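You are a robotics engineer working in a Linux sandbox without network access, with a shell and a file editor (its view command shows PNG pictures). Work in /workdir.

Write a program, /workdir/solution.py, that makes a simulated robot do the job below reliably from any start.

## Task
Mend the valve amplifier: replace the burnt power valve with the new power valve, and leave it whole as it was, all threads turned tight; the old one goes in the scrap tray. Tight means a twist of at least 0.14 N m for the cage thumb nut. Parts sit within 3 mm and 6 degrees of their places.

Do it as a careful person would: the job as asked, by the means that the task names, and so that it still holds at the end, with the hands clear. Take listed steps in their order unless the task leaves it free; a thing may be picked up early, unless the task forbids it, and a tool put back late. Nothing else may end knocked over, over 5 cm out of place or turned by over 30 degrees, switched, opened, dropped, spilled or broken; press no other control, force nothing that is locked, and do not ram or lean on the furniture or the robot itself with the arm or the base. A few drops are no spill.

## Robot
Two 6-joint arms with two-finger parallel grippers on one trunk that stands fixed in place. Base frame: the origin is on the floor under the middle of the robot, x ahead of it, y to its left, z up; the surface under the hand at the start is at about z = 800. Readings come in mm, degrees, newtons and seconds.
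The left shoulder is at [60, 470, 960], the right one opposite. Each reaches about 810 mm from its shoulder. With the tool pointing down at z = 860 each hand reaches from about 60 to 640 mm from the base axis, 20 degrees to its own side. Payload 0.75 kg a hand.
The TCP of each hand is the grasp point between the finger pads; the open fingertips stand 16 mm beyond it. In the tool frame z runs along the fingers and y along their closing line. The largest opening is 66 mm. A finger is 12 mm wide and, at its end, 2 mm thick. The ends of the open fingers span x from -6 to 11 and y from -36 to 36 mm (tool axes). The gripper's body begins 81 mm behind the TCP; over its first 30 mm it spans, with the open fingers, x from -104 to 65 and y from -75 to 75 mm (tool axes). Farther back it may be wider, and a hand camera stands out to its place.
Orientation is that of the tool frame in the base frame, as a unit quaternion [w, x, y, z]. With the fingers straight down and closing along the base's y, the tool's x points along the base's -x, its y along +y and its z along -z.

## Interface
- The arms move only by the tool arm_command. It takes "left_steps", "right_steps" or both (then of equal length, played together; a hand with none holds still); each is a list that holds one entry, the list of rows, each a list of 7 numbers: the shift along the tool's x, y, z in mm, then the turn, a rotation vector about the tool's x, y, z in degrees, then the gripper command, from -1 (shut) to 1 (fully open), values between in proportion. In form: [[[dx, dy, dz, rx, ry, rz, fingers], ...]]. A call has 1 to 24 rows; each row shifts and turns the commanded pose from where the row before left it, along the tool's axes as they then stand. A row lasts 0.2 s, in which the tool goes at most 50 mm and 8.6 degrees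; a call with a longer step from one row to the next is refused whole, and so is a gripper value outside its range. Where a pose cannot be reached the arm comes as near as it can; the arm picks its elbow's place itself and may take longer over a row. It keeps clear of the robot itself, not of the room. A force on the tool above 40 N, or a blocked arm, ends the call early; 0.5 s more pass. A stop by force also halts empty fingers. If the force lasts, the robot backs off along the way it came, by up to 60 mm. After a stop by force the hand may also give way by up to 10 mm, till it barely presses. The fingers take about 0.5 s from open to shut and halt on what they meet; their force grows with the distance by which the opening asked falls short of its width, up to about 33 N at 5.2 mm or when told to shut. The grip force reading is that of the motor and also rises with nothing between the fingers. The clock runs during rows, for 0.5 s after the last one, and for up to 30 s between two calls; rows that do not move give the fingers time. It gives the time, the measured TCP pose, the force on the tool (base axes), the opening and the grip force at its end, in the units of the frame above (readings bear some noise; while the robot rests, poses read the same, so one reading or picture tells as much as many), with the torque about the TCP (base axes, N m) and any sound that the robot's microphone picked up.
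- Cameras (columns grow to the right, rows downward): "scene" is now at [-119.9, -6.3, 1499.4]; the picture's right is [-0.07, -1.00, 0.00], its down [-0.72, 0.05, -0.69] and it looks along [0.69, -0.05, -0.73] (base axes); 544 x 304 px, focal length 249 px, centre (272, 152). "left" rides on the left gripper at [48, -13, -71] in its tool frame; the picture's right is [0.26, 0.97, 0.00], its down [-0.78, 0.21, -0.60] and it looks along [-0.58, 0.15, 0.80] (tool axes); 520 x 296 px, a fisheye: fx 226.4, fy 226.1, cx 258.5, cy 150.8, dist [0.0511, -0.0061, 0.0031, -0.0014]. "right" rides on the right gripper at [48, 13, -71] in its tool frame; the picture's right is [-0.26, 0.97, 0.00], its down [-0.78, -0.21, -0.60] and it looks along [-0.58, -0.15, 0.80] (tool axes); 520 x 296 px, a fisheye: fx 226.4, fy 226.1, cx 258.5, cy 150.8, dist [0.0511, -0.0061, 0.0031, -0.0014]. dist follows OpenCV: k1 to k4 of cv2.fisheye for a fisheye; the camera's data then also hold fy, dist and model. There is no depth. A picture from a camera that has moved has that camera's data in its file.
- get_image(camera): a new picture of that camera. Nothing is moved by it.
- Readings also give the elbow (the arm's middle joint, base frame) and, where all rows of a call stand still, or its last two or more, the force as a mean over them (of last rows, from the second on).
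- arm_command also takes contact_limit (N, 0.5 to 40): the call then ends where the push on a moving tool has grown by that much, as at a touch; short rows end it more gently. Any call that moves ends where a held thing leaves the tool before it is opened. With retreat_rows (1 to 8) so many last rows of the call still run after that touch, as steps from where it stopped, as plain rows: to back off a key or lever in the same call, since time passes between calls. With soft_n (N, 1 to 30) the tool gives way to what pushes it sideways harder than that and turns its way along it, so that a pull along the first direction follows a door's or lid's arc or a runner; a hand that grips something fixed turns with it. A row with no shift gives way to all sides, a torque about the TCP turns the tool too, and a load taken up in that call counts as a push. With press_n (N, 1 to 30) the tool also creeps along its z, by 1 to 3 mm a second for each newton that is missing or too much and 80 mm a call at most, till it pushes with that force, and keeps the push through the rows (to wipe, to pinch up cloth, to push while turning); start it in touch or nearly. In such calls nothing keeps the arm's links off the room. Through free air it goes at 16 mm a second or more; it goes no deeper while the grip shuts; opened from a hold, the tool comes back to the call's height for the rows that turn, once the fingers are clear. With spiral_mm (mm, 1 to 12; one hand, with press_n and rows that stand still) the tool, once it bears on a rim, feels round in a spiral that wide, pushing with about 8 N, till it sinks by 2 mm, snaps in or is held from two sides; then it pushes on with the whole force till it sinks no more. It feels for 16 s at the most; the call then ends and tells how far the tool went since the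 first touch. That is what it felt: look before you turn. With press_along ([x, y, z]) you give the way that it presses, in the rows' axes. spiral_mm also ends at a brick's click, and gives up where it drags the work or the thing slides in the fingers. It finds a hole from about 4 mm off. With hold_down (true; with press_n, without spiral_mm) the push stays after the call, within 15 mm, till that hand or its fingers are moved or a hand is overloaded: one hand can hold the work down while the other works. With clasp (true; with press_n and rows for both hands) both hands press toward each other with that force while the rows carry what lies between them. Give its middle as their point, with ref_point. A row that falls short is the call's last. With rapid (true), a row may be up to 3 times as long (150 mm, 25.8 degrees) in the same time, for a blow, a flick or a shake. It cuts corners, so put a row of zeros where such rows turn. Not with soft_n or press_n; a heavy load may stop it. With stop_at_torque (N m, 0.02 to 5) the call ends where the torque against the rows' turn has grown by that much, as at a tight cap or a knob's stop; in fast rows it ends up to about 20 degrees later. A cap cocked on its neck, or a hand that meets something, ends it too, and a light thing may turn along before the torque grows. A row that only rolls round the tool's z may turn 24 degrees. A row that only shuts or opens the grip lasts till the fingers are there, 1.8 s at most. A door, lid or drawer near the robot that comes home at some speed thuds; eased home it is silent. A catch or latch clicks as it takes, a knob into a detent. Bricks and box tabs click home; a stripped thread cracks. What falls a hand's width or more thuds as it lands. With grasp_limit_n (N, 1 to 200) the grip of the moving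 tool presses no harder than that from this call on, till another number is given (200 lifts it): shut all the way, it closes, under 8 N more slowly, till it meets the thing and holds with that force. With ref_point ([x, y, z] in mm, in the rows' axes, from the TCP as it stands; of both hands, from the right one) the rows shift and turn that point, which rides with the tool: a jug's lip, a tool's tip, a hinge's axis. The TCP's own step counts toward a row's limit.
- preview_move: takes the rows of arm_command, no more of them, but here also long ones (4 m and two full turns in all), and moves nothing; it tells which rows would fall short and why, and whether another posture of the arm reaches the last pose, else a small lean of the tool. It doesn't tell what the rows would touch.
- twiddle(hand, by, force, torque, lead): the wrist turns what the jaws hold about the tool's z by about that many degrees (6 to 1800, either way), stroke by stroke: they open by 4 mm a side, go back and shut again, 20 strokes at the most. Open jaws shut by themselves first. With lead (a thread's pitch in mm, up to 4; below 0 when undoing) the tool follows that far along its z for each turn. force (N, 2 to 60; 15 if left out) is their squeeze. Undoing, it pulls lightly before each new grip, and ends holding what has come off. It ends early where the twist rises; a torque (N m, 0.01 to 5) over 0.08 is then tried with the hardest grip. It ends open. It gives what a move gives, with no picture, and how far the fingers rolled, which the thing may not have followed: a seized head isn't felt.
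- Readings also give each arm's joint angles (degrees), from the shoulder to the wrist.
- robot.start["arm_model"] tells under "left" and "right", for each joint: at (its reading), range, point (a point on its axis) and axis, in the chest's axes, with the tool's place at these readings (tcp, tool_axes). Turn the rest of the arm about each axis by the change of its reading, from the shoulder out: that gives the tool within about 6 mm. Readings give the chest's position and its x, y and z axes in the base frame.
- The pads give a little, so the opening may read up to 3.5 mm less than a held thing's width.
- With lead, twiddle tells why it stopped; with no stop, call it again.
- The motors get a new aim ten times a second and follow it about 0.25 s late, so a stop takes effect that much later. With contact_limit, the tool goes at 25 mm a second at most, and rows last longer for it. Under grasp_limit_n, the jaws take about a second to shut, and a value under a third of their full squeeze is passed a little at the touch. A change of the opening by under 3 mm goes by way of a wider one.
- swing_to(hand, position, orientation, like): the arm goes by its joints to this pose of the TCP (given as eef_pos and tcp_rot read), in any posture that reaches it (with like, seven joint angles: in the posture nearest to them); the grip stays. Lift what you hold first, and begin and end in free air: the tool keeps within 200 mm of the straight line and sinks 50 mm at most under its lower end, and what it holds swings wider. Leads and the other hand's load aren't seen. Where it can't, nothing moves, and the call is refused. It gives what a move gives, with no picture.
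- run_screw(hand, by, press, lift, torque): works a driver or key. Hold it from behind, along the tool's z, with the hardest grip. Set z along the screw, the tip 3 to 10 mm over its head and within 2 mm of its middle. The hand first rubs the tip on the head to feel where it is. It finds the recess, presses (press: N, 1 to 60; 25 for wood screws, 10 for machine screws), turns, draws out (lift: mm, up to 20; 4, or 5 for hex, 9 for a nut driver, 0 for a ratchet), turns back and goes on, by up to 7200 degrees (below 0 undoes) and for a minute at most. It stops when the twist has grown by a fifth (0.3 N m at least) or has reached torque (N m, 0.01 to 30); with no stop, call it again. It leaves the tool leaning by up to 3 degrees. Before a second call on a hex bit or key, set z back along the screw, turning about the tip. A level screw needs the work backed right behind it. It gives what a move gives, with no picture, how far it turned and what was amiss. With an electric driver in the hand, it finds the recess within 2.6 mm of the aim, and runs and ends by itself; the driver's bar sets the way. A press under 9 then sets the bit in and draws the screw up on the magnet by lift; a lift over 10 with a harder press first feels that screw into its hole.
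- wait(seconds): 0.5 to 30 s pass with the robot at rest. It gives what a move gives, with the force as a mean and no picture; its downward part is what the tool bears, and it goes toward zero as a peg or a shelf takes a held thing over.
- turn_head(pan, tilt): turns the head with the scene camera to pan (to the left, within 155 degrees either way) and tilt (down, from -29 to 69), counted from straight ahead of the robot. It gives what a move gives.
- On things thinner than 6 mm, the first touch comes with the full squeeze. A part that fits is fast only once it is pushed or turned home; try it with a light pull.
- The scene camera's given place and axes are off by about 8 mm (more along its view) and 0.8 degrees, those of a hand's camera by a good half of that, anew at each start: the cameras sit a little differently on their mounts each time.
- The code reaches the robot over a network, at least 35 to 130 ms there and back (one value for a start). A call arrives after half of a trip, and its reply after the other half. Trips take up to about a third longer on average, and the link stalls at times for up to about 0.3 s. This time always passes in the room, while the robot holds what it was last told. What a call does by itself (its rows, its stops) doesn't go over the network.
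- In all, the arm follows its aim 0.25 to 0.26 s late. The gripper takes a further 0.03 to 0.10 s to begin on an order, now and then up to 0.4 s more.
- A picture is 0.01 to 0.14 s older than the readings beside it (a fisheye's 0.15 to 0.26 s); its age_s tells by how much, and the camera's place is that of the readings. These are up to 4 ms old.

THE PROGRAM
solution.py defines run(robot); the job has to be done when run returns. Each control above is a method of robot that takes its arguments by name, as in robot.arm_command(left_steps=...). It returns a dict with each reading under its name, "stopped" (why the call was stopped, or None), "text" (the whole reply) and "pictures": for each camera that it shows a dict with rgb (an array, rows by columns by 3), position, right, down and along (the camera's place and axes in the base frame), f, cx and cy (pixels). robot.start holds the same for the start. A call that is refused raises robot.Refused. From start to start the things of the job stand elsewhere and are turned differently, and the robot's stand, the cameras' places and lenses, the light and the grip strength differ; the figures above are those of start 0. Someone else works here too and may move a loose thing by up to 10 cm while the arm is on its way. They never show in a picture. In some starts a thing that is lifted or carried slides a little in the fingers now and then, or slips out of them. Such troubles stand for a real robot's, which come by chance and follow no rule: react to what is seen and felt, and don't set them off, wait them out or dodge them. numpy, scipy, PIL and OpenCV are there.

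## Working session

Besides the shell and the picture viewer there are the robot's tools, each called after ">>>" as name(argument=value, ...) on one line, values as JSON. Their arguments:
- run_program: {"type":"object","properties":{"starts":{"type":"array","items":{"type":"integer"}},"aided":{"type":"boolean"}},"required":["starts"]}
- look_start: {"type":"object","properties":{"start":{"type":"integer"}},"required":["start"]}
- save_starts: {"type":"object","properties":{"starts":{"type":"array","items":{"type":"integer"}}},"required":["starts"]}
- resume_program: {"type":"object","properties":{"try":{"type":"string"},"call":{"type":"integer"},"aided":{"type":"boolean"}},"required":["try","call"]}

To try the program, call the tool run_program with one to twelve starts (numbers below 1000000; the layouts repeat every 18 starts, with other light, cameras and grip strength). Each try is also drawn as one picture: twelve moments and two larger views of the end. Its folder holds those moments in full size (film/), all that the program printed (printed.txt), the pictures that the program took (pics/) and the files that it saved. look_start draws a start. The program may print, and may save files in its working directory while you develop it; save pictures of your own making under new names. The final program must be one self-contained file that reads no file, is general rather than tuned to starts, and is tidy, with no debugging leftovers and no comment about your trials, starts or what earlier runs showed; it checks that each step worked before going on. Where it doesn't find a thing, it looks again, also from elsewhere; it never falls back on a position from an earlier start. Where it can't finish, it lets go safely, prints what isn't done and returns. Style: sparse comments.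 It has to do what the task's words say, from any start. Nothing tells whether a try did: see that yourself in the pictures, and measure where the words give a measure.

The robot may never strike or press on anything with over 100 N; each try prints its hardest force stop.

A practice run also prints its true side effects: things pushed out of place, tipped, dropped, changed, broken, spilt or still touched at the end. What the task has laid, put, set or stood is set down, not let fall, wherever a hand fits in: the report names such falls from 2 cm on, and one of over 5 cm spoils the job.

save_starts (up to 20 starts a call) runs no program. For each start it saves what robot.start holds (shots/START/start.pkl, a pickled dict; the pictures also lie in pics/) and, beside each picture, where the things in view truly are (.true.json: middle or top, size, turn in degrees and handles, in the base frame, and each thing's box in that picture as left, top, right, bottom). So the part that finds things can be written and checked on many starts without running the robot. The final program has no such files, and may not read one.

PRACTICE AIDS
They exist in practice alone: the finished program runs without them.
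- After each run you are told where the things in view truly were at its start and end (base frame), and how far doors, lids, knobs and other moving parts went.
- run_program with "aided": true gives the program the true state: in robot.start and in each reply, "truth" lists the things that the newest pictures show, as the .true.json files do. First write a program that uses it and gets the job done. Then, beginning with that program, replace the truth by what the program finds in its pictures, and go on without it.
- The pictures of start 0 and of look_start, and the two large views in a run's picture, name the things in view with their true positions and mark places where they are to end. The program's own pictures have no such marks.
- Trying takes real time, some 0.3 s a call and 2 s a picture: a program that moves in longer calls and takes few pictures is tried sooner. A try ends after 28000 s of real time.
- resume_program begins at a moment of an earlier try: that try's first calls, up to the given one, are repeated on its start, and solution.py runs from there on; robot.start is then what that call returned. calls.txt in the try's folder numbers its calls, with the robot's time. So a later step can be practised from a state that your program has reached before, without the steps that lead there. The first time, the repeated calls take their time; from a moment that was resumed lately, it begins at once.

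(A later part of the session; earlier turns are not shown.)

>>> run_program(starts=[1008,1027,1046,1065,1084,1103,1122,1141,1160,1179,1198,1217])

```text
start 1008: the program ran to its end; ended at 1415 s after 606 calls; force stops 0; side effects: none; picture: runs/049_start1008/film.png
truly, at the start (base frame, mm): valve cage middle [355.0, 80.0, 900.0], turned -90.0 degrees; power valve middle [355.0, 107.0, 895.0], turned -90.0 degrees; power valve middle [490.0, -143.0, 839.0], turned 159.0 degrees; cage thumb nut middle [355.0, 168.0, 864.0], turned -90.0 degrees; cage thumb nut middle [355.0, -8.0, 864.0], turned -90.0 degrees; burnt power valve middle [355.0, 53.0, 895.0], turned -90.0 degrees; scrap tray top [352.0, -142.0, 813.0], turned 120.0 degrees; valve amplifier middle [375.0, 80.0, 854.0], turned -90.0 degrees; scrap tray middle [352.0, -142.0, 821.0], turned 120.0 degrees; amplifier service board middle [360.0, 80.0, 812.0], turned -90.0 degrees; guitar bridge middle [530.0, -25.0, 806.0], turned -90.0 degrees; pick punch lever middle [553.0, -250.0, 880.0], turned to -0.0 degrees (shut 0.0, open 10.0); pickup bobbin middle [525.0, 90.0, 807.0], turned -87.0 degrees; plastic card middle [540.0, -140.0, 801.0], turned -89.0 degrees; cell tester middle [550.0, 230.0, 814.0], turned -90.0 degrees; brass slide middle [600.0, -25.0, 825.0], turned -90.0 degrees
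truly, at the end (base frame, mm): valve cage middle [354.0, 79.0, 900.0], turned -90.0 degrees; power valve middle [354.0, 106.0, 895.0], turned -90.0 degrees; power valve middle [354.0, 52.0, 895.0], turned -178.0 degrees; cage thumb nut middle [354.0, 167.0, 864.0], turned -49.0 degrees; cage thumb nut middle [354.0, -9.0, 864.0], turned -82.0 degrees; burnt power valve middle [358.0, -138.0, 827.0], turned -152.0 degrees; scrap tray top [352.0, -142.0, 813.0], turned 120.0 degrees; amplifier leaflet middle [360.0, 581.0, 933.0], turned -92.0 degrees; scrap tray middle [352.0, -142.0, 821.0], turned 120.0 degrees; pick punch lever middle [553.0, -250.0, 880.0], turned to -0.0 degrees (shut 0.0, open 10.0); valve amplifier middle [374.0, 79.0, 854.0], turned -90.0 degrees; jack plug middle [518.0, 390.0, 807.0], turned -90.0 degrees; jack plug middle [518.0, 350.0, 807.0], turned -90.0 degrees
truly, parts that move: pick punch lever turns from 0 (shut) to 10 (open) degrees: -0 at the start, -0 to -0 on the way, -0 at the end; cell tester test button slides from 0 (shut) to 3 (open) mm: -0 at the start, -0 to -0 on the way, -0 at the end; ukulele g string slides from 0 (shut) to 2 (open) mm: -0 at the start, -0 to -0 on the way, -0 at the end

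start 1027: the program ran to its end; ended at 1374 s after 598 calls; force stops 0; side effects: none; picture: runs/049_start1027/film.png
truly, at the start (base frame, mm): valve cage middle [405.0, 180.0, 900.0], turned -90.0 degrees; power valve middle [405.0, 207.0, 895.0], turned -90.0 degrees; power valve middle [326.0, 260.0, 824.0], turned -135.0 degrees; cage thumb nut middle [405.0, 268.0, 864.0], turned -90.0 degrees; cage thumb nut middle [405.0, 92.0, 864.0], turned -90.0 degrees; burnt power valve middle [405.0, 153.0, 895.0], turned -90.0 degrees; scrap tray top [370.0, -20.0, 813.0], turned -90.0 degrees; scrap tray middle [370.0, -20.0, 821.0], turned -90.0 degrees; valve amplifier middle [425.0, 180.0, 854.0], turned -90.0 degrees; amplifier service board middle [410.0, 180.0, 812.0], turned -90.0 degrees; pick punch lever middle [603.0, -150.0, 880.0], turned to -0.0 degrees (shut 0.0, open 10.0); guitar bridge middle [580.0, 75.0, 806.0], turned -90.0 degrees; plastic card middle [590.0, -40.0, 801.0], turned -89.0 degrees; jack plug middle [568.0, 450.0, 807.0], turned -90.0 degrees; cell tester middle [600.0, 330.0, 814.0], turned -90.0 degrees; amplifier leaflet middle [414.0, 687.0, 933.0], turned -92.0 degrees
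truly, at the end (base frame, mm): valve cage middle [404.0, 180.0, 900.0], turned -90.0 degrees; power valve middle [404.0, 207.0, 895.0], turned -90.0 degrees; power valve middle [403.0, 153.0, 895.0], turned 124.0 degrees; cage thumb nut middle [404.0, 268.0, 864.0], turned -38.0 degrees; cage thumb nut middle [403.0, 92.0, 864.0], turned 42.0 degrees; burnt power valve middle [371.0, -24.0, 827.0], turned 0.0 degrees; scrap tray top [370.0, -20.0, 813.0], turned -90.0 degrees; valve amplifier middle [424.0, 180.0, 854.0], turned -90.0 degrees; amplifier service board middle [410.0, 180.0, 812.0], turned -90.0 degrees; amplifier leaflet middle [414.0, 687.0, 933.0], turned -92.0 degrees
truly, parts that move: pick punch lever turns from 0 (shut) to 10 (open) degrees: -0 at the start, -0 to -0 on the way, -0 at the end; cell tester test button slides from 0 (shut) to 3 (open) mm: -0 at the start, -0 to -0 on the way, -0 at the end

start 1046: the program ran to its end; ended at 1430 s after 619 calls; force stops 0; side effects: none; picture: runs/049_start1046/film.png
truly, at the start (base frame, mm): valve cage middle [355.0, 30.0, 900.0], turned -90.0 degrees; power valve middle [355.0, 57.0, 895.0], turned -90.0 degrees; power valve middle [411.0, -200.0, 823.0], turned 170.0 degrees; cage thumb nut middle [355.0, 118.0, 864.0], turned -90.0 degrees; cage thumb nut middle [355.0, -58.0, 864.0], turned -90.0 degrees; burnt power valve middle [355.0, 3.0, 895.0], turned -90.0 degrees; scrap tray top [320.0, -170.0, 813.0], turned -90.0 degrees; valve amplifier middle [375.0, 30.0, 854.0], turned -90.0 degrees; amplifier service board middle [360.0, 30.0, 812.0], turned -90.0 degrees; scrap tray middle [320.0, -170.0, 821.0], turned -90.0 degrees; pickup bobbin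 middle [525.0, 40.0, 807.0], turned -87.0 degrees; cell tester middle [550.0, 180.0, 814.0], turned -90.0 degrees; pickup bobbin middle [575.0, 40.0, 807.0], turned -88.0 degrees; pick punch lever middle [553.0, -300.0, 880.0], turned to -0.0 degrees (shut 0.0, open 10.0); jack plug middle [518.0, 300.0, 807.0], turned -90.0 degrees; guitar bridge middle [530.0, -75.0, 806.0], turned -90.0 degrees
truly, at the end (base frame, mm): valve cage middle [354.0, 31.0, 900.0], turned -91.0 degrees; power valve middle [355.0, 57.0, 895.0], turned -91.0 degrees; power valve middle [354.0, 3.0, 895.0], turned -14.0 degrees; cage thumb nut middle [356.0, 118.0, 864.0], turned 41.0 degrees; cage thumb nut middle [353.0, -58.0, 864.0], turned 37.0 degrees; burnt power valve middle [317.0, -166.0, 827.0], turned -179.0 degrees; scrap tray top [321.0, -170.0, 813.0], turned -90.0 degrees; amplifier leaflet middle [365.0, 559.0, 933.0], turned -91.0 degrees; scrap tray middle [321.0, -170.0, 821.0], turned -90.0 degrees; pick punch lever middle [553.0, -300.0, 880.0], turned to -0.0 degrees (shut 0.0, open 10.0)
truly, parts that move: pick punch lever turns from 0 (shut) to 10 (open) degrees: -0 at the start, -0 to -0 on the way, -0 at the end; cell tester test button slides from 0 (shut) to 3 (open) mm: -0 at the start, -0 to -0 on the way, -0 at the end

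start 1065: the program ran to its end; ended at 1514 s after 668 calls; force stops 0; side effects: none; picture: runs/049_start1065/film.png
truly, at the start (base frame, mm): valve cage middle [405.0, 130.0, 900.0], turned -90.0 degrees; power valve middle [405.0, 157.0, 895.0], turned -90.0 degrees; power valve middle [325.0, 38.0, 824.0], turned -171.0 degrees; cage thumb nut middle [405.0, 218.0, 864.0], turned -90.0 degrees; cage thumb nut middle [405.0, 42.0, 864.0], turned -90.0 degrees; burnt power valve middle [405.0, 103.0, 895.0], turned -90.0 degrees; scrap tray top [370.0, -70.0, 813.0], turned -90.0 degrees; scrap tray middle [370.0, -70.0, 821.0], turned -90.0 degrees; valve amplifier middle [425.0, 130.0, 854.0], turned -90.0 degrees; amplifier service board middle [410.0, 130.0, 812.0], turned -90.0 degrees; guitar bridge middle [580.0, 25.0, 806.0], turned -90.0 degrees; pick punch lever middle [603.0, -200.0, 880.0], turned to -0.0 degrees (shut 0.0, open 10.0); plastic card middle [590.0, -90.0, 801.0], turned -89.0 degrees; pickup bobbin middle [575.0, 140.0, 807.0], turned -87.0 degrees; cell tester middle [600.0, 280.0, 814.0], turned -90.0 degrees; brass slide middle [650.0, 25.0, 825.0], turned -90.0 degrees
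truly, at the end (base frame, mm): valve cage middle [402.0, 130.0, 900.0], turned -90.0 degrees; power valve middle [402.0, 157.0, 895.0], turned -90.0 degrees; power valve middle [402.0, 103.0, 895.0], turned 123.0 degrees; cage thumb nut middle [402.0, 218.0, 864.0], turned -81.0 degrees; cage thumb nut middle [402.0, 42.0, 864.0], turned 164.0 degrees; burnt power valve middle [376.0, -68.0, 827.0], turned -178.0 degrees; scrap tray top [370.0, -70.0, 813.0], turned -90.0 degrees; amplifier leaflet middle [416.0, 642.0, 933.0], turned -92.0 degrees; valve amplifier middle [422.0, 130.0, 854.0], turned -90.0 degrees; amplifier service board middle [410.0, 130.0, 812.0], turned -90.0 degrees
truly, parts that move: pick punch lever turns from 0 (shut) to 10 (open) degrees: -0 at the start, -0 to -0 on the way, -0 at the end; cell tester test button slides from 0 (shut) to 3 (open) mm: -0 at the start, -0 to -0 on the way, -0 at the end
Trying again, as the cage is not where it was.
Trying again, as the cage needs another grip.

start 1084: the program ran to its end; ended at 1437 s after 624 calls; force stops 0; side effects: none; picture: runs/049_start1084/film.png
truly, at the start (base frame, mm): valve cage middle [355.0, 80.0, 900.0], turned -90.0 degrees; power valve middle [355.0, 107.0, 895.0], turned -90.0 degrees; power valve middle [330.0, 229.0, 824.0], turned 81.0 degrees; cage thumb nut middle [355.0, 168.0, 864.0], turned -90.0 degrees; cage thumb nut middle [355.0, -8.0, 864.0], turned -90.0 degrees; burnt power valve middle [355.0, 53.0, 895.0], turned -90.0 degrees; scrap tray top [381.0, -160.0, 813.0], turned 6.0 degrees; valve amplifier middle [375.0, 80.0, 854.0], turned -90.0 degrees; scrap tray middle [381.0, -160.0, 821.0], turned 6.0 degrees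; amplifier service board middle [360.0, 80.0, 812.0], turned -90.0 degrees; guitar bridge middle [530.0, -25.0, 806.0], turned -90.0 degrees; plastic card middle [540.0, -140.0, 801.0], turned -89.0 degrees; pickup bobbin middle [525.0, 90.0, 807.0], turned -87.0 degrees; cell tester middle [550.0, 230.0, 814.0], turned -90.0 degrees; pick punch lever middle [553.0, -250.0, 880.0], turned to -0.0 degrees (shut 0.0, open 10.0); brass slide middle [600.0, -25.0, 825.0], turned -90.0 degrees
truly, at the end (base frame, mm): valve cage middle [355.0, 81.0, 900.0], turned -91.0 degrees; power valve middle [354.0, 107.0, 895.0], turned -91.0 degrees; power valve middle [354.0, 53.0, 895.0], turned 85.0 degrees; cage thumb nut middle [355.0, 168.0, 864.0], turned -76.0 degrees; cage thumb nut middle [353.0, -8.0, 864.0], turned -52.0 degrees; burnt power valve middle [384.0, -157.0, 828.0], turned 97.0 degrees; scrap tray top [381.0, -160.0, 813.0], turned 6.0 degrees; amplifier leaflet middle [356.0, 602.0, 933.0], turned -89.0 degrees; scrap tray middle [381.0, -160.0, 821.0], turned 6.0 degrees; pick punch lever middle [553.0, -250.0, 880.0], turned to -0.0 degrees (shut 0.0, open 10.0); valve amplifier middle [374.0, 80.0, 854.0], turned -91.0 degrees; jack plug middle [518.0, 390.0, 807.0], turned -90.0 degrees; jack plug middle [518.0, 350.0, 807.0], turned -90.0 degrees
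truly, parts that move: pick punch lever turns from 0 (shut) to 10 (open) degrees: -0 at the start, -0 to -0 on the way, -0 at the end; cell tester test button slides from 0 (shut) to 3 (open) mm: -0 at the start, -0 to -0 on the way, -0 at the end

start 1103: the program ran to its end; ended at 1502 s after 682 calls; force stops 0; side effects: none; picture: runs/049_start1103/film.png
truly, at the start (base frame, mm): valve cage middle [405.0, -20.0, 900.0], turned -90.0 degrees; power valve middle [405.0, 7.0, 895.0], turned -90.0 degrees; power valve middle [316.0, 12.0, 824.0], turned -171.0 degrees; cage thumb nut middle [405.0, 68.0, 864.0], turned -90.0 degrees; cage thumb nut middle [405.0, -108.0, 864.0], turned -90.0 degrees; burnt power valve middle [405.0, -47.0, 895.0], turned -90.0 degrees; scrap tray top [370.0, -220.0, 813.0], turned -90.0 degrees; valve amplifier middle [425.0, -20.0, 854.0], turned -90.0 degrees; amplifier service board middle [410.0, -20.0, 812.0], turned -90.0 degrees; scrap tray middle [370.0, -220.0, 821.0], turned -90.0 degrees; pickup bobbin middle [575.0, -10.0, 807.0], turned -87.0 degrees; cell tester middle [600.0, 130.0, 814.0], turned -90.0 degrees; jack plug middle [568.0, 250.0, 807.0], turned -90.0 degrees; pickup bobbin middle [625.0, -10.0, 807.0], turned -88.0 degrees; jack plug middle [568.0, 290.0, 807.0], turned -90.0 degrees; guitar bridge middle [580.0, -125.0, 806.0], turned -90.0 degrees
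truly, at the end (base frame, mm): valve cage middle [402.0, -19.0, 900.0], turned -91.0 degrees; power valve middle [401.0, 7.0, 895.0], turned -90.0 degrees; power valve middle [401.0, -47.0, 895.0], turned 107.0 degrees; cage thumb nut middle [402.0, 68.0, 864.0], turned 56.0 degrees; cage thumb nut middle [401.0, -108.0, 864.0], turned -135.0 degrees; burnt power valve middle [368.0, -219.0, 827.0], turned -179.0 degrees; scrap tray top [372.0, -220.0, 813.0], turned -90.0 degrees; amplifier leaflet middle [408.0, 503.0, 933.0], turned -86.0 degrees; scrap tray middle [372.0, -220.0, 821.0], turned -90.0 degrees
truly, parts that move: cell tester test button slides from 0 (shut) to 3 (open) mm: -0 at the start, -0 to -0 on the way, -0 at the end; pick punch lever turns from 0 (shut) to 10 (open) degrees: -0 at the start, -0 to -0 on the way, -0 at the end; top spares drawers spares drawer slides from 0 (shut) to 328 (open) mm: 0 at the start, 0 to 0 on the way, 0 at the end
Trying again, as the new valve has moved.

start 1122: the program ran to its end; ended at 1430 s after 607 calls; force stops 0; side effects: none; picture: runs/049_start1122/film.png
truly, at the start (base frame, mm): valve cage middle [355.0, 80.0, 900.0], turned -90.0 degrees; power valve middle [355.0, 107.0, 895.0], turned -90.0 degrees; power valve middle [490.0, -17.0, 839.0], turned 122.0 degrees; cage thumb nut middle [355.0, 168.0, 864.0], turned -90.0 degrees; cage thumb nut middle [355.0, -8.0, 864.0], turned -90.0 degrees; burnt power valve middle [355.0, 53.0, 895.0], turned -90.0 degrees; scrap tray top [320.0, -120.0, 813.0], turned -90.0 degrees; scrap tray middle [320.0, -120.0, 821.0], turned -90.0 degrees; valve amplifier middle [375.0, 80.0, 854.0], turned -90.0 degrees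; amplifier service board middle [360.0, 80.0, 812.0], turned -90.0 degrees; guitar bridge middle [530.0, -25.0, 806.0], turned -90.0 degrees; pick punch lever middle [553.0, -250.0, 880.0], turned to -0.0 degrees (shut 0.0, open 10.0); plastic card middle [540.0, -140.0, 801.0], turned -89.0 degrees; pickup bobbin middle [525.0, 90.0, 807.0], turned -87.0 degrees; brass slide middle [600.0, -25.0, 825.0], turned -90.0 degrees; cell tester middle [550.0, 230.0, 814.0], turned -90.0 degrees
truly, at the end (base frame, mm): valve cage middle [346.0, 82.0, 906.0], turned -95.0 degrees; power valve middle [351.0, 105.0, 895.0], turned -92.0 degrees; power valve middle [349.0, 51.0, 895.0], turned 143.0 degrees; cage thumb nut middle [388.0, 164.0, 860.0], turned -47.0 degrees; cage thumb nut middle [348.0, -4.0, 875.0], turned 74.0 degrees; burnt power valve middle [319.0, -119.0, 827.0], turned -179.0 degrees; scrap tray top [320.0, -120.0, 813.0], turned -90.0 degrees; amplifier leaflet middle [347.0, 577.0, 933.0], turned -89.0 degrees; scrap tray middle [320.0, -120.0, 821.0], turned -90.0 degrees; pick punch lever middle [553.0, -250.0, 880.0], turned to -0.0 degrees (shut 0.0, open 10.0); valve amplifier middle [370.0, 78.0, 854.0], turned -92.0 degrees; jack plug middle [518.0, 390.0, 807.0], turned -90.0 degrees; jack plug middle [518.0, 350.0, 807.0], turned -90.0 degrees
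truly, parts that move: pick punch lever turns from 0 (shut) to 10 (open) degrees: -0 at the start, -0 to -0 on the way, -0 at the end; cell tester test button slides from 0 (shut) to 3 (open) mm: -0 at the start, -0 to -0 on the way, -0 at the end
Trying again, as the right hand was stopped: out of reach.
Trying again, as the thumb nut has moved.
Trying again, as the thumb nut is not on its stud.
Giving up, as the thumb nut can't be found. Not done: screw a thumb nut on tight; screw a thumb nut on tight; draw the hands clear.

start 1141: the program ran to its end; ended at 1443 s after 647 calls; force stops 0; side effects: none; picture: runs/049_start1141/film.png
truly, at the start (base frame, mm): valve cage middle [355.0, 80.0, 900.0], turned -90.0 degrees; power valve middle [355.0, 107.0, 895.0], turned -90.0 degrees; power valve middle [486.0, -18.0, 839.0], turned 144.0 degrees; cage thumb nut middle [355.0, 168.0, 864.0], turned -90.0 degrees; cage thumb nut middle [355.0, -8.0, 864.0], turned -90.0 degrees; burnt power valve middle [355.0, 53.0, 895.0], turned -90.0 degrees; scrap tray top [327.0, -126.0, 813.0], turned -79.0 degrees; scrap tray middle [327.0, -126.0, 821.0], turned -79.0 degrees; valve amplifier middle [375.0, 80.0, 854.0], turned -90.0 degrees; amplifier service board middle [360.0, 80.0, 812.0], turned -90.0 degrees; guitar bridge middle [530.0, -25.0, 806.0], turned -90.0 degrees; pick punch lever middle [553.0, -250.0, 880.0], turned to -0.0 degrees (shut 0.0, open 10.0); plastic card middle [540.0, -140.0, 801.0], turned -89.0 degrees; brass slide middle [600.0, -25.0, 825.0], turned -90.0 degrees; pickup bobbin middle [525.0, 90.0, 807.0], turned -87.0 degrees; plastic card middle [605.0, -140.0, 801.0], turned -91.0 degrees
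truly, at the end (base frame, mm): valve cage middle [352.0, 79.0, 900.0], turned -90.0 degrees; power valve middle [353.0, 106.0, 895.0], turned -90.0 degrees; power valve middle [353.0, 52.0, 895.0], turned 173.0 degrees; cage thumb nut middle [354.0, 167.0, 864.0], turned -112.0 degrees; cage thumb nut middle [352.0, -9.0, 864.0], turned -22.0 degrees; burnt power valve middle [331.0, -123.0, 828.0], turned -168.0 degrees; scrap tray top [328.0, -126.0, 813.0], turned -79.0 degrees; amplifier leaflet middle [365.0, 619.0, 933.0], turned -91.0 degrees; scrap tray middle [328.0, -126.0, 821.0], turned -79.0 degrees; pick punch lever middle [553.0, -250.0, 880.0], turned to -0.0 degrees (shut 0.0, open 10.0); valve amplifier middle [373.0, 79.0, 854.0], turned -90.0 degrees; jack plug middle [518.0, 390.0, 807.0], turned -90.0 degrees; jack plug middle [518.0, 350.0, 807.0], turned -90.0 degrees
truly, parts that move: pick punch lever turns from 0 (shut) to 10 (open) degrees: -0 at the start, -0 to -0 on the way, -0 at the end; cell tester test button slides from 0 (shut) to 3 (open) mm: -0 at the start, -0 to -0 on the way, -0 at the end; ukulele g string slides from 0 (shut) to 2 (open) mm: -0 at the start, -0 to -0 on the way, -0 at the end; ukulele c string slides from 0 (shut) to 2 (open) mm: -0 at the start, -0 to -0 on the way, -0 at the end; ukulele e string slides from 0 (shut) to 2 (open) mm: -0 at the start, -0 to -0 on the way, -0 at the end

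start 1160: the program ran to its end; ended at 1532 s after 656 calls; force stops 0; side effects: none; picture: runs/049_start1160/film.png
truly, at the start (base frame, mm): valve cage middle [355.0, 80.0, 900.0], turned -90.0 degrees; power valve middle [355.0, 107.0, 895.0], turned -90.0 degrees; power valve middle [492.0, -74.0, 819.0], turned 72.0 degrees; cage thumb nut middle [355.0, 168.0, 864.0], turned -90.0 degrees; cage thumb nut middle [355.0, -8.0, 864.0], turned -90.0 degrees; burnt power valve middle [355.0, 53.0, 895.0], turned -90.0 degrees; scrap tray top [320.0, -120.0, 813.0], turned -90.0 degrees; scrap tray middle [320.0, -120.0, 821.0], turned -90.0 degrees; valve amplifier middle [375.0, 80.0, 854.0], turned -90.0 degrees; pick punch lever middle [553.0, -250.0, 880.0], turned to -0.0 degrees (shut 0.0, open 10.0); amplifier service board middle [360.0, 80.0, 812.0], turned -90.0 degrees; plastic card middle [540.0, -140.0, 801.0], turned -89.0 degrees; guitar bridge middle [530.0, -25.0, 806.0], turned -90.0 degrees; brass slide middle [600.0, -25.0, 825.0], turned -90.0 degrees; plastic card middle [605.0, -140.0, 801.0], turned -91.0 degrees; pickup bobbin middle [525.0, 90.0, 807.0], turned -87.0 degrees
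truly, at the end (base frame, mm): valve cage middle [354.0, 79.0, 900.0], turned -90.0 degrees; power valve middle [354.0, 106.0, 895.0], turned -90.0 degrees; power valve middle [354.0, 52.0, 895.0], turned -122.0 degrees; cage thumb nut middle [354.0, 167.0, 864.0], turned -74.0 degrees; cage thumb nut middle [355.0, -9.0, 864.0], turned -68.0 degrees; burnt power valve middle [321.0, -119.0, 827.0], turned -179.0 degrees; scrap tray top [321.0, -120.0, 813.0], turned -90.0 degrees; amplifier leaflet middle [348.0, 609.0, 933.0], turned -88.0 degrees; scrap tray middle [321.0, -120.0, 821.0], turned -90.0 degrees; pick punch lever middle [553.0, -250.0, 880.0], turned to -0.0 degrees (shut 0.0, open 10.0); valve amplifier middle [374.0, 79.0, 854.0], turned -90.0 degrees; jack plug middle [518.0, 390.0, 807.0], turned -90.0 degrees; jack plug middle [518.0, 350.0, 807.0], turned -90.0 degrees
truly, parts that move: pick punch lever turns from 0 (shut) to 10 (open) degrees: -0 at the start, -0 to -0 on the way, -0 at the end; cell tester test button slides from 0 (shut) to 3 (open) mm: -0 at the start, -0 to -0 on the way, -0 at the end
Trying again, as the new valve needs another grip.

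start 1179: the program ran to its end; ended at 1494 s after 609 calls; force stops 0; side effects: none; picture: runs/049_start1179/film.png
truly, at the start (base frame, mm): valve cage middle [355.0, 180.0, 900.0], turned -90.0 degrees; power valve middle [355.0, 207.0, 895.0], turned -90.0 degrees; power valve middle [521.0, 14.0, 815.0], turned 27.0 degrees; cage thumb nut middle [355.0, 268.0, 864.0], turned -90.0 degrees; cage thumb nut middle [355.0, 92.0, 864.0], turned -90.0 degrees; burnt power valve middle [355.0, 153.0, 895.0], turned -90.0 degrees; scrap tray top [320.0, -20.0, 813.0], turned -90.0 degrees; scrap tray middle [320.0, -20.0, 821.0], turned -90.0 degrees; valve amplifier middle [375.0, 180.0, 854.0], turned -90.0 degrees; amplifier service board middle [360.0, 180.0, 812.0], turned -90.0 degrees; pickup bobbin middle [525.0, 190.0, 807.0], turned -87.0 degrees; pick punch lever middle [553.0, -150.0, 880.0], turned to -0.0 degrees (shut 0.0, open 10.0); cell tester middle [550.0, 330.0, 814.0], turned -90.0 degrees; plastic card middle [540.0, -40.0, 801.0], turned -89.0 degrees; guitar bridge middle [530.0, 75.0, 806.0], turned -90.0 degrees; pickup bobbin middle [575.0, 190.0, 807.0], turned -88.0 degrees
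truly, at the end (base frame, mm): valve cage middle [352.0, 180.0, 900.0], turned -90.0 degrees; power valve middle [353.0, 207.0, 895.0], turned -90.0 degrees; power valve middle [353.0, 153.0, 895.0], turned -20.0 degrees; cage thumb nut middle [353.0, 268.0, 864.0], turned -49.0 degrees; cage thumb nut middle [353.0, 92.0, 864.0], turned -82.0 degrees; burnt power valve middle [322.0, -21.0, 828.0], turned 0.0 degrees; scrap tray top [321.0, -20.0, 813.0], turned -90.0 degrees; valve amplifier middle [373.0, 180.0, 854.0], turned -90.0 degrees; amplifier service board middle [360.0, 180.0, 812.0], turned -90.0 degrees; amplifier leaflet middle [370.0, 708.0, 933.0], turned -91.0 degrees
truly, parts that move: pick punch lever turns from 0 (shut) to 10 (open) degrees: -0 at the start, -0 to -0 on the way, -0 at the end; cell tester test button slides from 0 (shut) to 3 (open) mm: -0 at the start, -0 to -0 on the way, -0 at the end
Trying again, as the new valve has moved.
Trying again, as the new valve has moved.
Trying again, as the new valve has moved.
Trying again, as the new valve has moved.

start 1198: the program ran to its end; ended at 908 s after 404 calls; force stops 0; side effects: none; picture: runs/049_start1198/film.png
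truly, at the start (base frame, mm): valve cage middle [405.0, 30.0, 900.0], turned -90.0 degrees; power valve middle [405.0, 57.0, 895.0], turned -90.0 degrees; power valve middle [543.0, -180.0, 839.0], turned 102.0 degrees; cage thumb nut middle [405.0, 118.0, 864.0], turned -90.0 degrees; cage thumb nut middle [405.0, -58.0, 864.0], turned -90.0 degrees; burnt power valve middle [405.0, 3.0, 895.0], turned -90.0 degrees; scrap tray top [370.0, -170.0, 813.0], turned -90.0 degrees; scrap tray middle [370.0, -170.0, 821.0], turned -90.0 degrees; valve amplifier middle [425.0, 30.0, 854.0], turned -90.0 degrees; amplifier service board middle [410.0, 30.0, 812.0], turned -90.0 degrees; guitar bridge middle [580.0, -75.0, 806.0], turned -90.0 degrees; cell tester middle [600.0, 180.0, 814.0], turned -90.0 degrees; pickup bobbin middle [575.0, 40.0, 807.0], turned -87.0 degrees; pick punch lever middle [603.0, -300.0, 880.0], turned to -0.0 degrees (shut 0.0, open 10.0); plastic card middle [590.0, -190.0, 801.0], turned -89.0 degrees; jack plug middle [568.0, 300.0, 807.0], turned -90.0 degrees
truly, at the end (base frame, mm): valve cage middle [410.0, 209.0, 856.0], turned 180.0 degrees; power valve middle [405.0, 57.0, 895.0], turned -90.0 degrees; power valve middle [11.0, -234.0, 59.0], turned -163.0 degrees; cage thumb nut middle [442.0, 118.0, 860.0], turned 105.0 degrees; cage thumb nut middle [441.0, -58.0, 860.0], turned 44.0 degrees; burnt power valve middle [405.0, 3.0, 895.0], turned -90.0 degrees; scrap tray top [369.0, -170.0, 813.0], turned -90.0 degrees; amplifier leaflet middle [402.0, 565.0, 933.0], turned -90.0 degrees; scrap tray middle [369.0, -170.0, 821.0], turned -90.0 degrees
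truly, parts that move: pick punch lever turns from 0 (shut) to 10 (open) degrees: -0 at the start, -0 to -0 on the way, -0 at the end; cell tester test button slides from 0 (shut) to 3 (open) mm: -0 at the start, -0 to -0 on the way, -0 at the end
Trying again, as the right hand touches something.
Trying again, as the right hand touches something.
Trying again, as the right hand touches something.
Trying again, as the right hand touches something.
Trying again, as the right hand touches something.
Trying again, as the right hand touches something.
Trying again, as the right hand touches something.
Trying again, as the right hand touches something.
Trying again, as the right hand touches something.
Giving up, as the right hand touches something. Not done: fit the new valve; put the cage back; screw a thumb nut on tight; screw a thumb nut on tight; draw the hands clear.
Trying again, as the new valve is not where it was.

start 1217: the program ran to its end; ended at 1422 s after 628 calls; force stops 0; side effects: none; picture: runs/049_start1217/film.png
truly, at the start (base frame, mm): valve cage middle [355.0, 80.0, 900.0], turned -90.0 degrees; power valve middle [355.0, 107.0, 895.0], turned -90.0 degrees; power valve middle [267.0, 84.0, 823.0], turned -97.0 degrees; cage thumb nut middle [355.0, 168.0, 864.0], turned -90.0 degrees; cage thumb nut middle [355.0, -8.0, 864.0], turned -90.0 degrees; burnt power valve middle [355.0, 53.0, 895.0], turned -90.0 degrees; scrap tray top [320.0, -120.0, 813.0], turned -90.0 degrees; scrap tray middle [320.0, -120.0, 821.0], turned -90.0 degrees; valve amplifier middle [375.0, 80.0, 854.0], turned -90.0 degrees; amplifier service board middle [360.0, 80.0, 812.0], turned -90.0 degrees; cell tester middle [550.0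, 230.0, 814.0], turned -90.0 degrees; pickup bobbin middle [525.0, 90.0, 807.0], turned -87.0 degrees; jack plug middle [518.0, 350.0, 807.0], turned -90.0 degrees; pickup bobbin middle [575.0, 90.0, 807.0], turned -88.0 degrees; jack plug middle [518.0, 390.0, 807.0], turned -90.0 degrees; guitar bridge middle [530.0, -25.0, 806.0], turned -90.0 degrees
truly, at the end (base frame, mm): valve cage middle [353.0, 79.0, 900.0], turned -89.0 degrees; power valve middle [352.0, 106.0, 895.0], turned -89.0 degrees; power valve middle [353.0, 52.0, 895.0], turned -168.0 degrees; cage thumb nut middle [350.0, 167.0, 864.0], turned -101.0 degrees; cage thumb nut middle [354.0, -9.0, 864.0], turned -152.0 degrees; burnt power valve middle [317.0, -120.0, 827.0], turned -177.0 degrees; scrap tray top [320.0, -120.0, 813.0], turned -90.0 degrees; amplifier leaflet middle [363.0, 613.0, 933.0], turned -88.0 degrees; scrap tray middle [320.0, -120.0, 821.0], turned -90.0 degrees; pick punch lever middle [553.0, -250.0, 880.0], turned to -0.0 degrees (shut 0.0, open 10.0); valve amplifier middle [372.0, 79.0, 854.0], turned -89.0 degrees; jack plug middle [518.0, 390.0, 807.0], turned -90.0 degrees; jack plug middle [518.0, 350.0, 807.0], turned -90.0 degrees
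truly, parts that move: pick punch lever turns from 0 (shut) to 10 (open) degrees: -0 at the start, -0 to -0 on the way, -0 at the end; cell tester test button slides from 0 (shut) to 3 (open) mm: -0 at the start, -0 to -0 on the way, -0 at the end
Trying again, as the cage is not where it was.
```

```bash
cd /workdir; grep -v ' look ' runs/049_start1122/notes.txt | sed 's/  */ /g' | cut -c1-210 | awk '/step 9 /{f=1} f' | head -70
```

```text
== [368] t=855 step 9 put the cage back
 [368] plan(cage amplifier) -> (left T[ 0. -3.3 84. ]/[127.3 127.3 0. ] T[ 6.83 179.52 808.37]/[-0. 0. 89.9] 1.00) T=T[ 6.83 179.52 808.37]/[-0. 0. 89.9]
 [372] check(cage ) -> None T=T[ 6.63 179.65 808.46]/[-0. 0. 89.9] fit 222 0.57 slid 0.62 [0.76 0.07] m 0.66
 [375] check(cage 1.50) -> None T=T[ 5.94 179.56 808.62]/[-0. 0. 89.9] fit 239 0.52 slid 0.55 [0.14 0.11] m 0.58
 [380] close(cage left) -> None held=T[ 0. -3.33 83.82]/[-127.1 -127.3 -0. ] F [0.4 0.8 1.2] o 51.2
 [383] check_held(cage) -> held=T[ 0.05 -3.18 83.62]/[127.1 127.3 -0.1] F [ 0.4 -0.2 -0.5] o 51.2 fit 254 0.56 slid 0.55 [0.43 0.15]
 [385] check_held(cage) -> held=T[ 0.08 -3.09 83.32]/[127.1 127.3 -0.1] F [-1.2 1.3 -1.7] o 51.2 fit 265 0.61 slid 0.61 [0.22 0.1 ]
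 [388] check_held(cage) -> held=T[ 0.12 -3.06 83.16]/[127.2 127.2 -0.1] F [ 1.1 -2.5 0. ] o 51.2 fit 184 0.54 slid 0.53 [0.28 0.24]
 [397] lower(cage 13.20) -> -0.10 held=T[ 0.12 -3.06 83.16]/[127.2 127.2 -0.1] F [-0.8 2. 10.3] o 51.2
 [397] goes_in(cage 9.20) -> True held=T[ 0.12 -3.06 83.16]/[127.2 127.2 -0.1]
 [398] put(cage amplifier 9.20) -> left T=T[ -1.37 -0.93 852.7 ]/[0. 0. 0.5]
 [400] check(cage ) -> None T=T[ -1.21 -0.62 852.69]/[-0. 0. 0.5] fit 125 0.57 slid 0.56 [0.07 0.05] m 0.78
== [400] t=913 step 10 screw a thumb nut on tight
 [400] plan(thumb nut amplifier) -> (right T[ 0. 0. 21.6]/[ 0. 180. 0.] T[ 35.81 -88.42 852.7 ]/[ 0. 0. 90.5] 1.00) T=T[ 35.81 -88.42 852.7 ]/[ 0. 0. 90.5]
 [405] check(thumb nut ) -> None T=T[ 35.79 -88.64 852.71]/[-0. 0. 90.4] fit 24 0.83 slid 0.86 [0.16 0. ] m 0.78
 [411] check(thumb nut 1.50) -> None T=T[ 35.87 -88.65 852.72]/[ 0. 0. 90.5] fit 35 0.92 slid 0.92 [0.11 0. ] m 0.82
 [413] close(thumb nut right) -> None held=T[ 0.89 -0. 21.61]/[ 0.2 179.9 -0.2] F [1.6 1.6 3.9] o 20.4
 [415] check_held(thumb nut) -> held=T[ 0.72 -0.03 21.52]/[ 0.2 179.9 -0.2] F [-0.3 0. -1.1] o 20.4 fit 28 0.82 slid 0.82 [0.31 0.06]
 [417] hop(right) -> True
 [418] check_held(thumb nut) -> held=T[ 0.63 -0.04 21.46]/[ 0.2 180. -0.2] F [14.3 10.3 -1.8] o 20.4 fit 34 1.0 slid 1.0 [0.18 0.08]
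 [429] check_held(thumb nut) -> held=T[ 0.58 -0.06 21.44]/[ 0.2 180. -0.2] F [2.7 4.2 3.5] o 20.4 fit 33 0.97 slid 0.97 [0.19 0.7 ]
 [441] lower(thumb nut 4) -> 6.48 held=T[ 0.58 -0.06 21.44]/[ 0.2 180. -0.2] F [-0.5 0.8 18.6] o 20.4
 [442] put !! Trouble('the right hand was stopped: out of reach')
 [445] recover() -> None
== [445] t=985 step 10 screw a thumb nut on tight
 [447] check(thumb nut ) -> None T=T[ -8.75 -84.14 861.1 ]/[ 0. 0. 88.3] fit 2 0.06 slid 0.53 [5.92 0. ] m 0.68
 [449] recover() -> None
== [449] t=990 step 10 screw a thumb nut on tight
 [449] plan(thumb nut amplifier) -> (right T[ 0. 0. 21.6]/[ 0. 180. 0.] T[ -8.75 -84.14 861.1 ]/[ 0. 0. 88.3] 0.45) T=T[ -8.75 -84.14 861.1 ]/[ 0. 0. 88.3]
 [451] check(thumb nut ) -> None T=T[ -8.76 -84.44 861.1 ]/[ 0. 0. 88.4] fit 17 0.61 slid 0.64 [0.58 0. ] m 0.66
 [455] check(thumb nut 1.50) -> None T=T[ -8.64 -84.1 861.11]/[ 0. 0. 88.4] fit 17 0.45 slid 0.42 [1.48 0. ] m 0.68
 [457] close(thumb nut right) -> None held=T[-0.33 -0. 22.43]/[ 0. -179.8 -0.1] F [-1.5 -3.7 -0.3] o 20.7
 [459] check_held(thumb nut) -> held=T[ 1.37 0.08 18.5 ]/[ 0. -179.9 -0.1] F [-0.5 0.1 -1.8] o 20.7 fit 8 0.23 slid 0.54 [4.28 0.06]
 [461] hop(right) -> True
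 [462] check_held(thumb nut) -> held=T[ 2.77 -0.03 16.18]/[ -0. 179. 0.1] F [-1.6 -2.9 -2.1] o 20.7 fit 24 0.63 slid 0.8 [2.93 1.12]
 [464] check_held(thumb nut) -> held=T[ 2.76 -0.06 16.17]/[ -0. 179. 0.1] F [-1.2 -1.6 -1.6] o 20.7 fit 37 0.9 slid 0.93 [0.65 0.76]
 [469] lower(thumb nut 4) -> 5.69 held=T[ 2.76 -0.06 16.17]/[ -0. 179. 0.1] F [ 0.9 1.2 14.7] o 20.7
 [470] put(thumb nut amplifier 0.00) -> right T=T[ -8.48 -90.37 861.1 ]/[ 0. 0. 88.3]
 [474] centre_on(thumb nut right 4.40) -> 10.72 T=T[ -8.53 -89.8 867.42]/[-0. -0. 88.3]
 [483] centre_on(thumb nut right 9.82) -> 11.87 T=T[ -7.91 -89.92 868.57]/[ 0. 0. 88.3]
 [492] centre_on(thumb nut right 10.97) -> 10.72 T=T[ -8.21 -90.07 867.42]/[ 0. -0. 88.3]
 [501] centre_on(thumb nut right 9.82) -> 13.34 T=T[ -8.88 -89.55 870.04]/[-0. -0. 88.3]
 [510] centre_on(thumb nut right 12.44) -> 12.91 T=T[ -9.13 -89.63 869.61]/[-0. -0. 88.3]
 [517] centre_on !! Trouble('the thumb nut is not on its stud')
 [519] recover() -> None
== [519] t=1184 step 10 screw a thumb nut on tight
 [526] confirm(thumb nut) -> False T=T[ -8.75 -89.33 869.61]/[-0. -0. 88.3]
 [550] confirm(thumb nut) -> False T=T[ -8.77 -89.68 869.61]/[-0. -0. 88.2]
 [580] confirm(thumb nut) -> False T=T[ -8.7 -89.08 869.61]/[-0. -0. 88.2]
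 [603] find !! Lost("the thumb nut can't be found")
 [605] recover() -> None
calls 607 cpu 85.651675229 clock 1429.7
```

```bash
cd /workdir; sed 's/  */ /g' runs/049_start1198/notes.txt | cut -c1-210 | awk '/step 7 /{f=1} f' | head -90
```

```text
== [274] t=681 step 7 put the burnt valve in the tray
 [276] look left 65 0.98 tool [-132.58 -146.15 881.11] amp T[0.61 0.4 0. ]/[0. 0. 0.2]
 [276] check(scrap tray ) -> None T=T[ -35.49 -200.49 808.36]/[-0. 0. 89.8] fit 35 0.45 slid 0.6 [1.88 0.38] m 0.61
 [276] tray_is_filled() -> True
== [276] t=684 step 8 fit the new valve
 [276] plan(new valve amplifier) -> (right T[-1.33 0. 56.72]/[ 0. 140. 0.] T[ 138.22 -210.45 800. ]/[ -0. 0. -15.] 1.00) T=T[ 138.22 -210.45 800. ]/[-0. 0. 0.]
 [281] look right 0 0.0 tool [ 100.79 -200.47 896.46] amp T[0.61 0.4 0. ]/[0. 0. 0.2]
 [281] check(new valve ) -> None T=T[ 137.33 -211.17 800. ]/[ -0. 0. -15.] fit 37 0.45 slid 0.64 [0.77 0. ] m 0.75
 [286] look right 0 0.0 tool [ 131.61 -209.88 861.49] amp T[0.61 0.4 0. ]/[0. 0. 0.2]
 [286] check(new valve 1.50) -> None T=T[ 137.98 -210.94 800.01]/[ -0. 0. -15.] fit 55 0.61 slid 0.65 [0.27 0. ] m 0.78
 [288] close(new valve right) -> None held=T[-0.97 0. 56.57]/[ 0.4 139.9 0.3] F [2.4 1.5 1.3] o 25.7
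 [291] look right 0 0.0 tool [ 135.68 -211.72 867.01] amp T[0.61 0.4 0. ]/[0. 0. 0.2]
 [291] check_held(new valve) -> held=T[-0.97 0.11 56.56]/[ 0.4 139.9 0.4] F [ 0.3 -0.2 -0.9] o 25.7 fit 58 0.63 slid 0.65 [0.72 1.07]
 [293] look right 28 0.7 tool [ -2.65 -26.52 1008.41] amp T[0.49 0.08 0. ]/[0. 0. 0.1]
 [293] check_held(new valve) -> held=T[-0.97 0.15 56.54]/[ 0.4 139.9 0.4] F [-0.5 -1.2 -0.7] o 25.7 fit 43 0.51 slid 0.51 [0.67 0.45]
 [296] put !! Trouble('the right hand touches something')
 [298] recover() -> None
== [298] t=731 step 8 fit the new valve
 [300] look right 36 0.75 tool [ -7.34 -21.36 990.86] amp T[ 0.33 -0.11 0. ]/[0. 0. 0.1]
 [300] check_held(new valve) -> held=T[-0.97 0.15 56.54]/[ 0.4 139.9 0.4] F [1.6 1.9 0.3] o 25.4 fit 1 0.01 slid 0.0 [0.13 0.07]
 [302] look right 29 0.63 tool [ -5.19 -25.33 995.16] amp T[ 0.22 -0.3 0. ]/[0. 0. 0.]
 [302] check_held(new valve) -> held=T[-0.97 0.15 56.54]/[ 0.4 139.9 0.4] F [ 2.1 3.2 -0.2] o 25.4 fit 1 0.01 slid 0.01 [0.72 0.38]
 [304] put !! Trouble('the right hand touches something')
 [306] recover() -> None
== [306] t=745 step 8 fit the new valve
 [308] look right 32 0.67 tool [ -4.47 -24.86 993.24] amp T[ 0.11 -0.42 0. ]/[0. 0. 0.]
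 [308] check_held(new valve) -> held=T[-0.97 0.15 56.54]/[ 0.4 139.9 0.4] F [-0.4 0.2 -1.5] o 25.4 fit 0 0.0 slid 0.0 [0.01 0. ]
 [310] look right 27 0.63 tool [ -1.58 -27.43 1002.56] amp T[ 0.02 -0.47 0. ]/[0. 0. 0.]
 [310] check_held(new valve) -> held=T[-0.97 0.15 56.54]/[ 0.4 139.9 0.4] F [ 0.6 0.9 -1.2] o 25.4 fit 0 0.0 slid 0.01 [0.46 0.22]
 [312] put !! Trouble('the right hand touches something')
 [314] recover() -> None
== [314] t=759 step 8 fit the new valve
 [316] look right 34 0.71 tool [ -2.67 -24.17 995.33] amp T[-0.04 -0.5 0. ]/[0. 0. 0.]
 [316] check_held(new valve) -> held=T[-0.97 0.15 56.54]/[ 0.4 139.9 0.4] F [ 0.4 0.6 -0.4] o 25.4 fit 0 0.0 slid 0.0 [0.01 0.01]
 [318] look right 26 0.65 tool [ -2.27 -29.01 1003.94] amp T[-0.1 -0.59 0. ]/[ 0. 0. -0.]
 [318] check_held(new valve) -> held=T[-0.97 0.15 56.54]/[ 0.4 139.9 0.4] F [2.1 2.8 0.2] o 25.4 fit 0 0.0 slid 0.01 [0.55 0.29]
 [320] put !! Trouble('the right hand touches something')
 [322] recover() -> None
== [322] t=772 step 8 fit the new valve
 [324] look right 33 0.69 tool [ -5.32 -24.31 996.98] amp T[-0.24 -0.76 0. ]/[ 0. 0. -0.]
 [324] check_held(new valve) -> held=T[-0.97 0.15 56.54]/[ 0.4 139.9 0.4] F [ 1.8 3.8 -0.3] o 25.4 fit 0 0.0 slid 0.01 [0.47 0.25]
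 [326] look right 28 0.7 tool [ -2.43 -26.82 1003.36] amp T[-0.22 -0.69 0. ]/[ 0. 0. -0.]
 [326] check_held(new valve) -> held=T[-0.97 0.15 56.54]/[ 0.4 139.9 0.4] F [-0.4 -1.1 -1.4] o 25.4 fit 0 0.0 slid 0.01 [0.8 0.4]
 [328] put !! Trouble('the right hand touches something')
 [330] recover() -> None
== [330] t=786 step 8 fit the new valve
 [332] look right 30 0.67 tool [ -3.82 -25.67 996.35] amp T[-0.31 -0.68 0. ]/[ 0. 0. -0.]
 [332] check_held(new valve) -> held=T[-0.97 0.15 56.54]/[ 0.4 139.9 0.4] F [ 1. 2.5 -0.3] o 25.4 fit 0 0.0 slid 0.0 [0.01 0. ]
 [334] look right 26 0.6 tool [ -2.57 -28.48 1003.11] amp T[-0.36 -0.78 0. ]/[ 0. 0. -0.1]
 [334] check_held(new valve) -> held=T[-0.97 0.15 56.54]/[ 0.4 139.9 0.4] F [-0.5 -0.6 -1. ] o 25.4 fit 0 0.0 slid 0.0 [0.13 0.05]
 [337] put !! Trouble('the right hand touches something')
 [339] recover() -> None
== [339] t=802 step 8 fit the new valve
 [341] look right 33 0.67 tool [ -6.05 -23.44 990.83] amp T[-0.29 -0.84 0. ]/[ 0. 0. -0.]
 [341] check_held(new valve) -> held=T[-0.97 0.15 56.54]/[ 0.4 139.9 0.4] F [ 1.1 1.4 -0.2] o 25.4 fit 0 0.0 slid 0.0 [0.04 0.01]
 [343] look right 31 0.66 tool [ -2.77 -27.33 996.02] amp T[-0.28 -0.85 0. ]/[ 0. 0. -0.1]
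 [343] check_held(new valve) -> held=T[-0.97 0.15 56.54]/[ 0.4 139.9 0.4] F [ 0.4 0.3 -1.7] o 25.4 fit 0 0.0 slid 0.0 [0.01 0. ]
 [345] put !! Trouble('the right hand touches something')
 [347] recover() -> None
== [347] t=816 step 8 fit the new valve
 [349] look right 33 0.69 tool [ -3.62 -25.04 997.49] amp T[-0.3 -0.83 0. ]/[ 0. 0. -0.1]
 [349] check_held(new valve) -> held=T[-0.97 0.15 56.54]/[ 0.4 139.9 0.4] F [1.6 3.9 0.8] o 25.4 fit 0 0.0 slid 0.0 [0.02 0. ]
 [351] look right 29 0.63 tool [ -2.27 -28.4 1003.58] amp T[-0.36 -0.7 0. ]/[ 0. 0. -0.]
 [351] check_held(new valve) -> held=T[-0.97 0.15 56.54]/[ 0.4 139.9 0.4] F [ 0.2 0.9 -0.6] o 25.4 fit 0 0.0 slid 0.01 [0.56 0.28]
 [354] put !! Trouble('the right hand touches something')
 [356] recover() -> None
== [356] t=831 step 8 fit the new valve
 [358] look right 38 0.76 tool [ -6.43 -24.97 987.71] amp T[-0.44 -0.69 0. ]/[ 0. 0. -0.]
 [358] check_held(new valve) -> held=T[-0.97 0.15 56.54]/[ 0.4 139.9 0.4] F [-1.1 -0.9 -1.6] o 25.4 fit 0 0.0 slid 0.0 [0.02 0. ]
 [360] look right 30 0.65 tool [ -4.13 -25.8 998.22] amp T[-0.58 -0.45 0. ]/[ 0. 0. -0.]
 [360] check_held(new valve) -> held=T[-0.97 0.15 56.54]/[ 0.4 139.9 0.4] F [1.3 2. 0.6] o 25.4 fit 0 0.0 slid 0.0 [0.01 0. ]
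 [362] put !! Trouble('the right hand touches something')
 [364] recover() -> None
== [364] t=845 step 8 fit the new valve
 [366] look right 32 0.68 tool [ -3.48 -25.21 996.08] amp T[-0.63 -0.63 0. ]/[ 0. 0. -0.]
 [366] check_held(new valve) -> held=T[-0.97 0.15 56.54]/[ 0.4 139.9 0.4] F [ 0.1 2.3 -0.6] o 25.4 fit 0 0.0 slid 0.0 [0.04 0. ]
 [368] look right 27 0.66 tool [ -2.93 -28.09 1004.59] amp T[-0.63 -0.59 0. ]/[ 0. 0. -0.]
 [368] check_held(new valve) -> held=T[-0.97 0.15 56.54]/[ 0.4 139.9 0.4] F [2.4 2.5 0. ] o 25.4 fit 0 0.0 slid 0.0 [0.04 0. ]
 [370] put !! Trouble('the right hand touches something')
 [372] recover() -> None
 [374] look right 34 0.69 tool [ -3.25 -23.08 996.34] amp T[-0.58 -0.45 0. ]/[ 0. 0. -0.]
 [374] check_held(new valve) -> held=T[-0.97 0.15 56.54]/[ 0.4 139.9 0.4] F [1.1 3.5 0.3] o 25.4 fit 0 0.0 slid 0.0 [0.07 0.03]
 [374] put(new valve board) -> None held=T[-0.97 0.15 56.54]/[ 0.4 139.9 0.4]
 [396] lower(new valve 87.00) -> 44.03 held=T[-0.97 0.15 56.54]/[ 0.4 139.9 0.4] F [0.8 1.5 6.1] o 25.4
 [397] SOUND thud
 [398] SOUND thud
 [399] look right 34 0.63 tool [-37.72 -31.76 992.95] amp T[-0.51 -0.62 0. ]/[ 0. 0. -0.]
 [399] check !! Trouble('the new valve is not where it was') m 0.0 [np.float64(0.01), np.float64(0.0)]
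 [401] recover() -> None
 [403] recover() -> None
```

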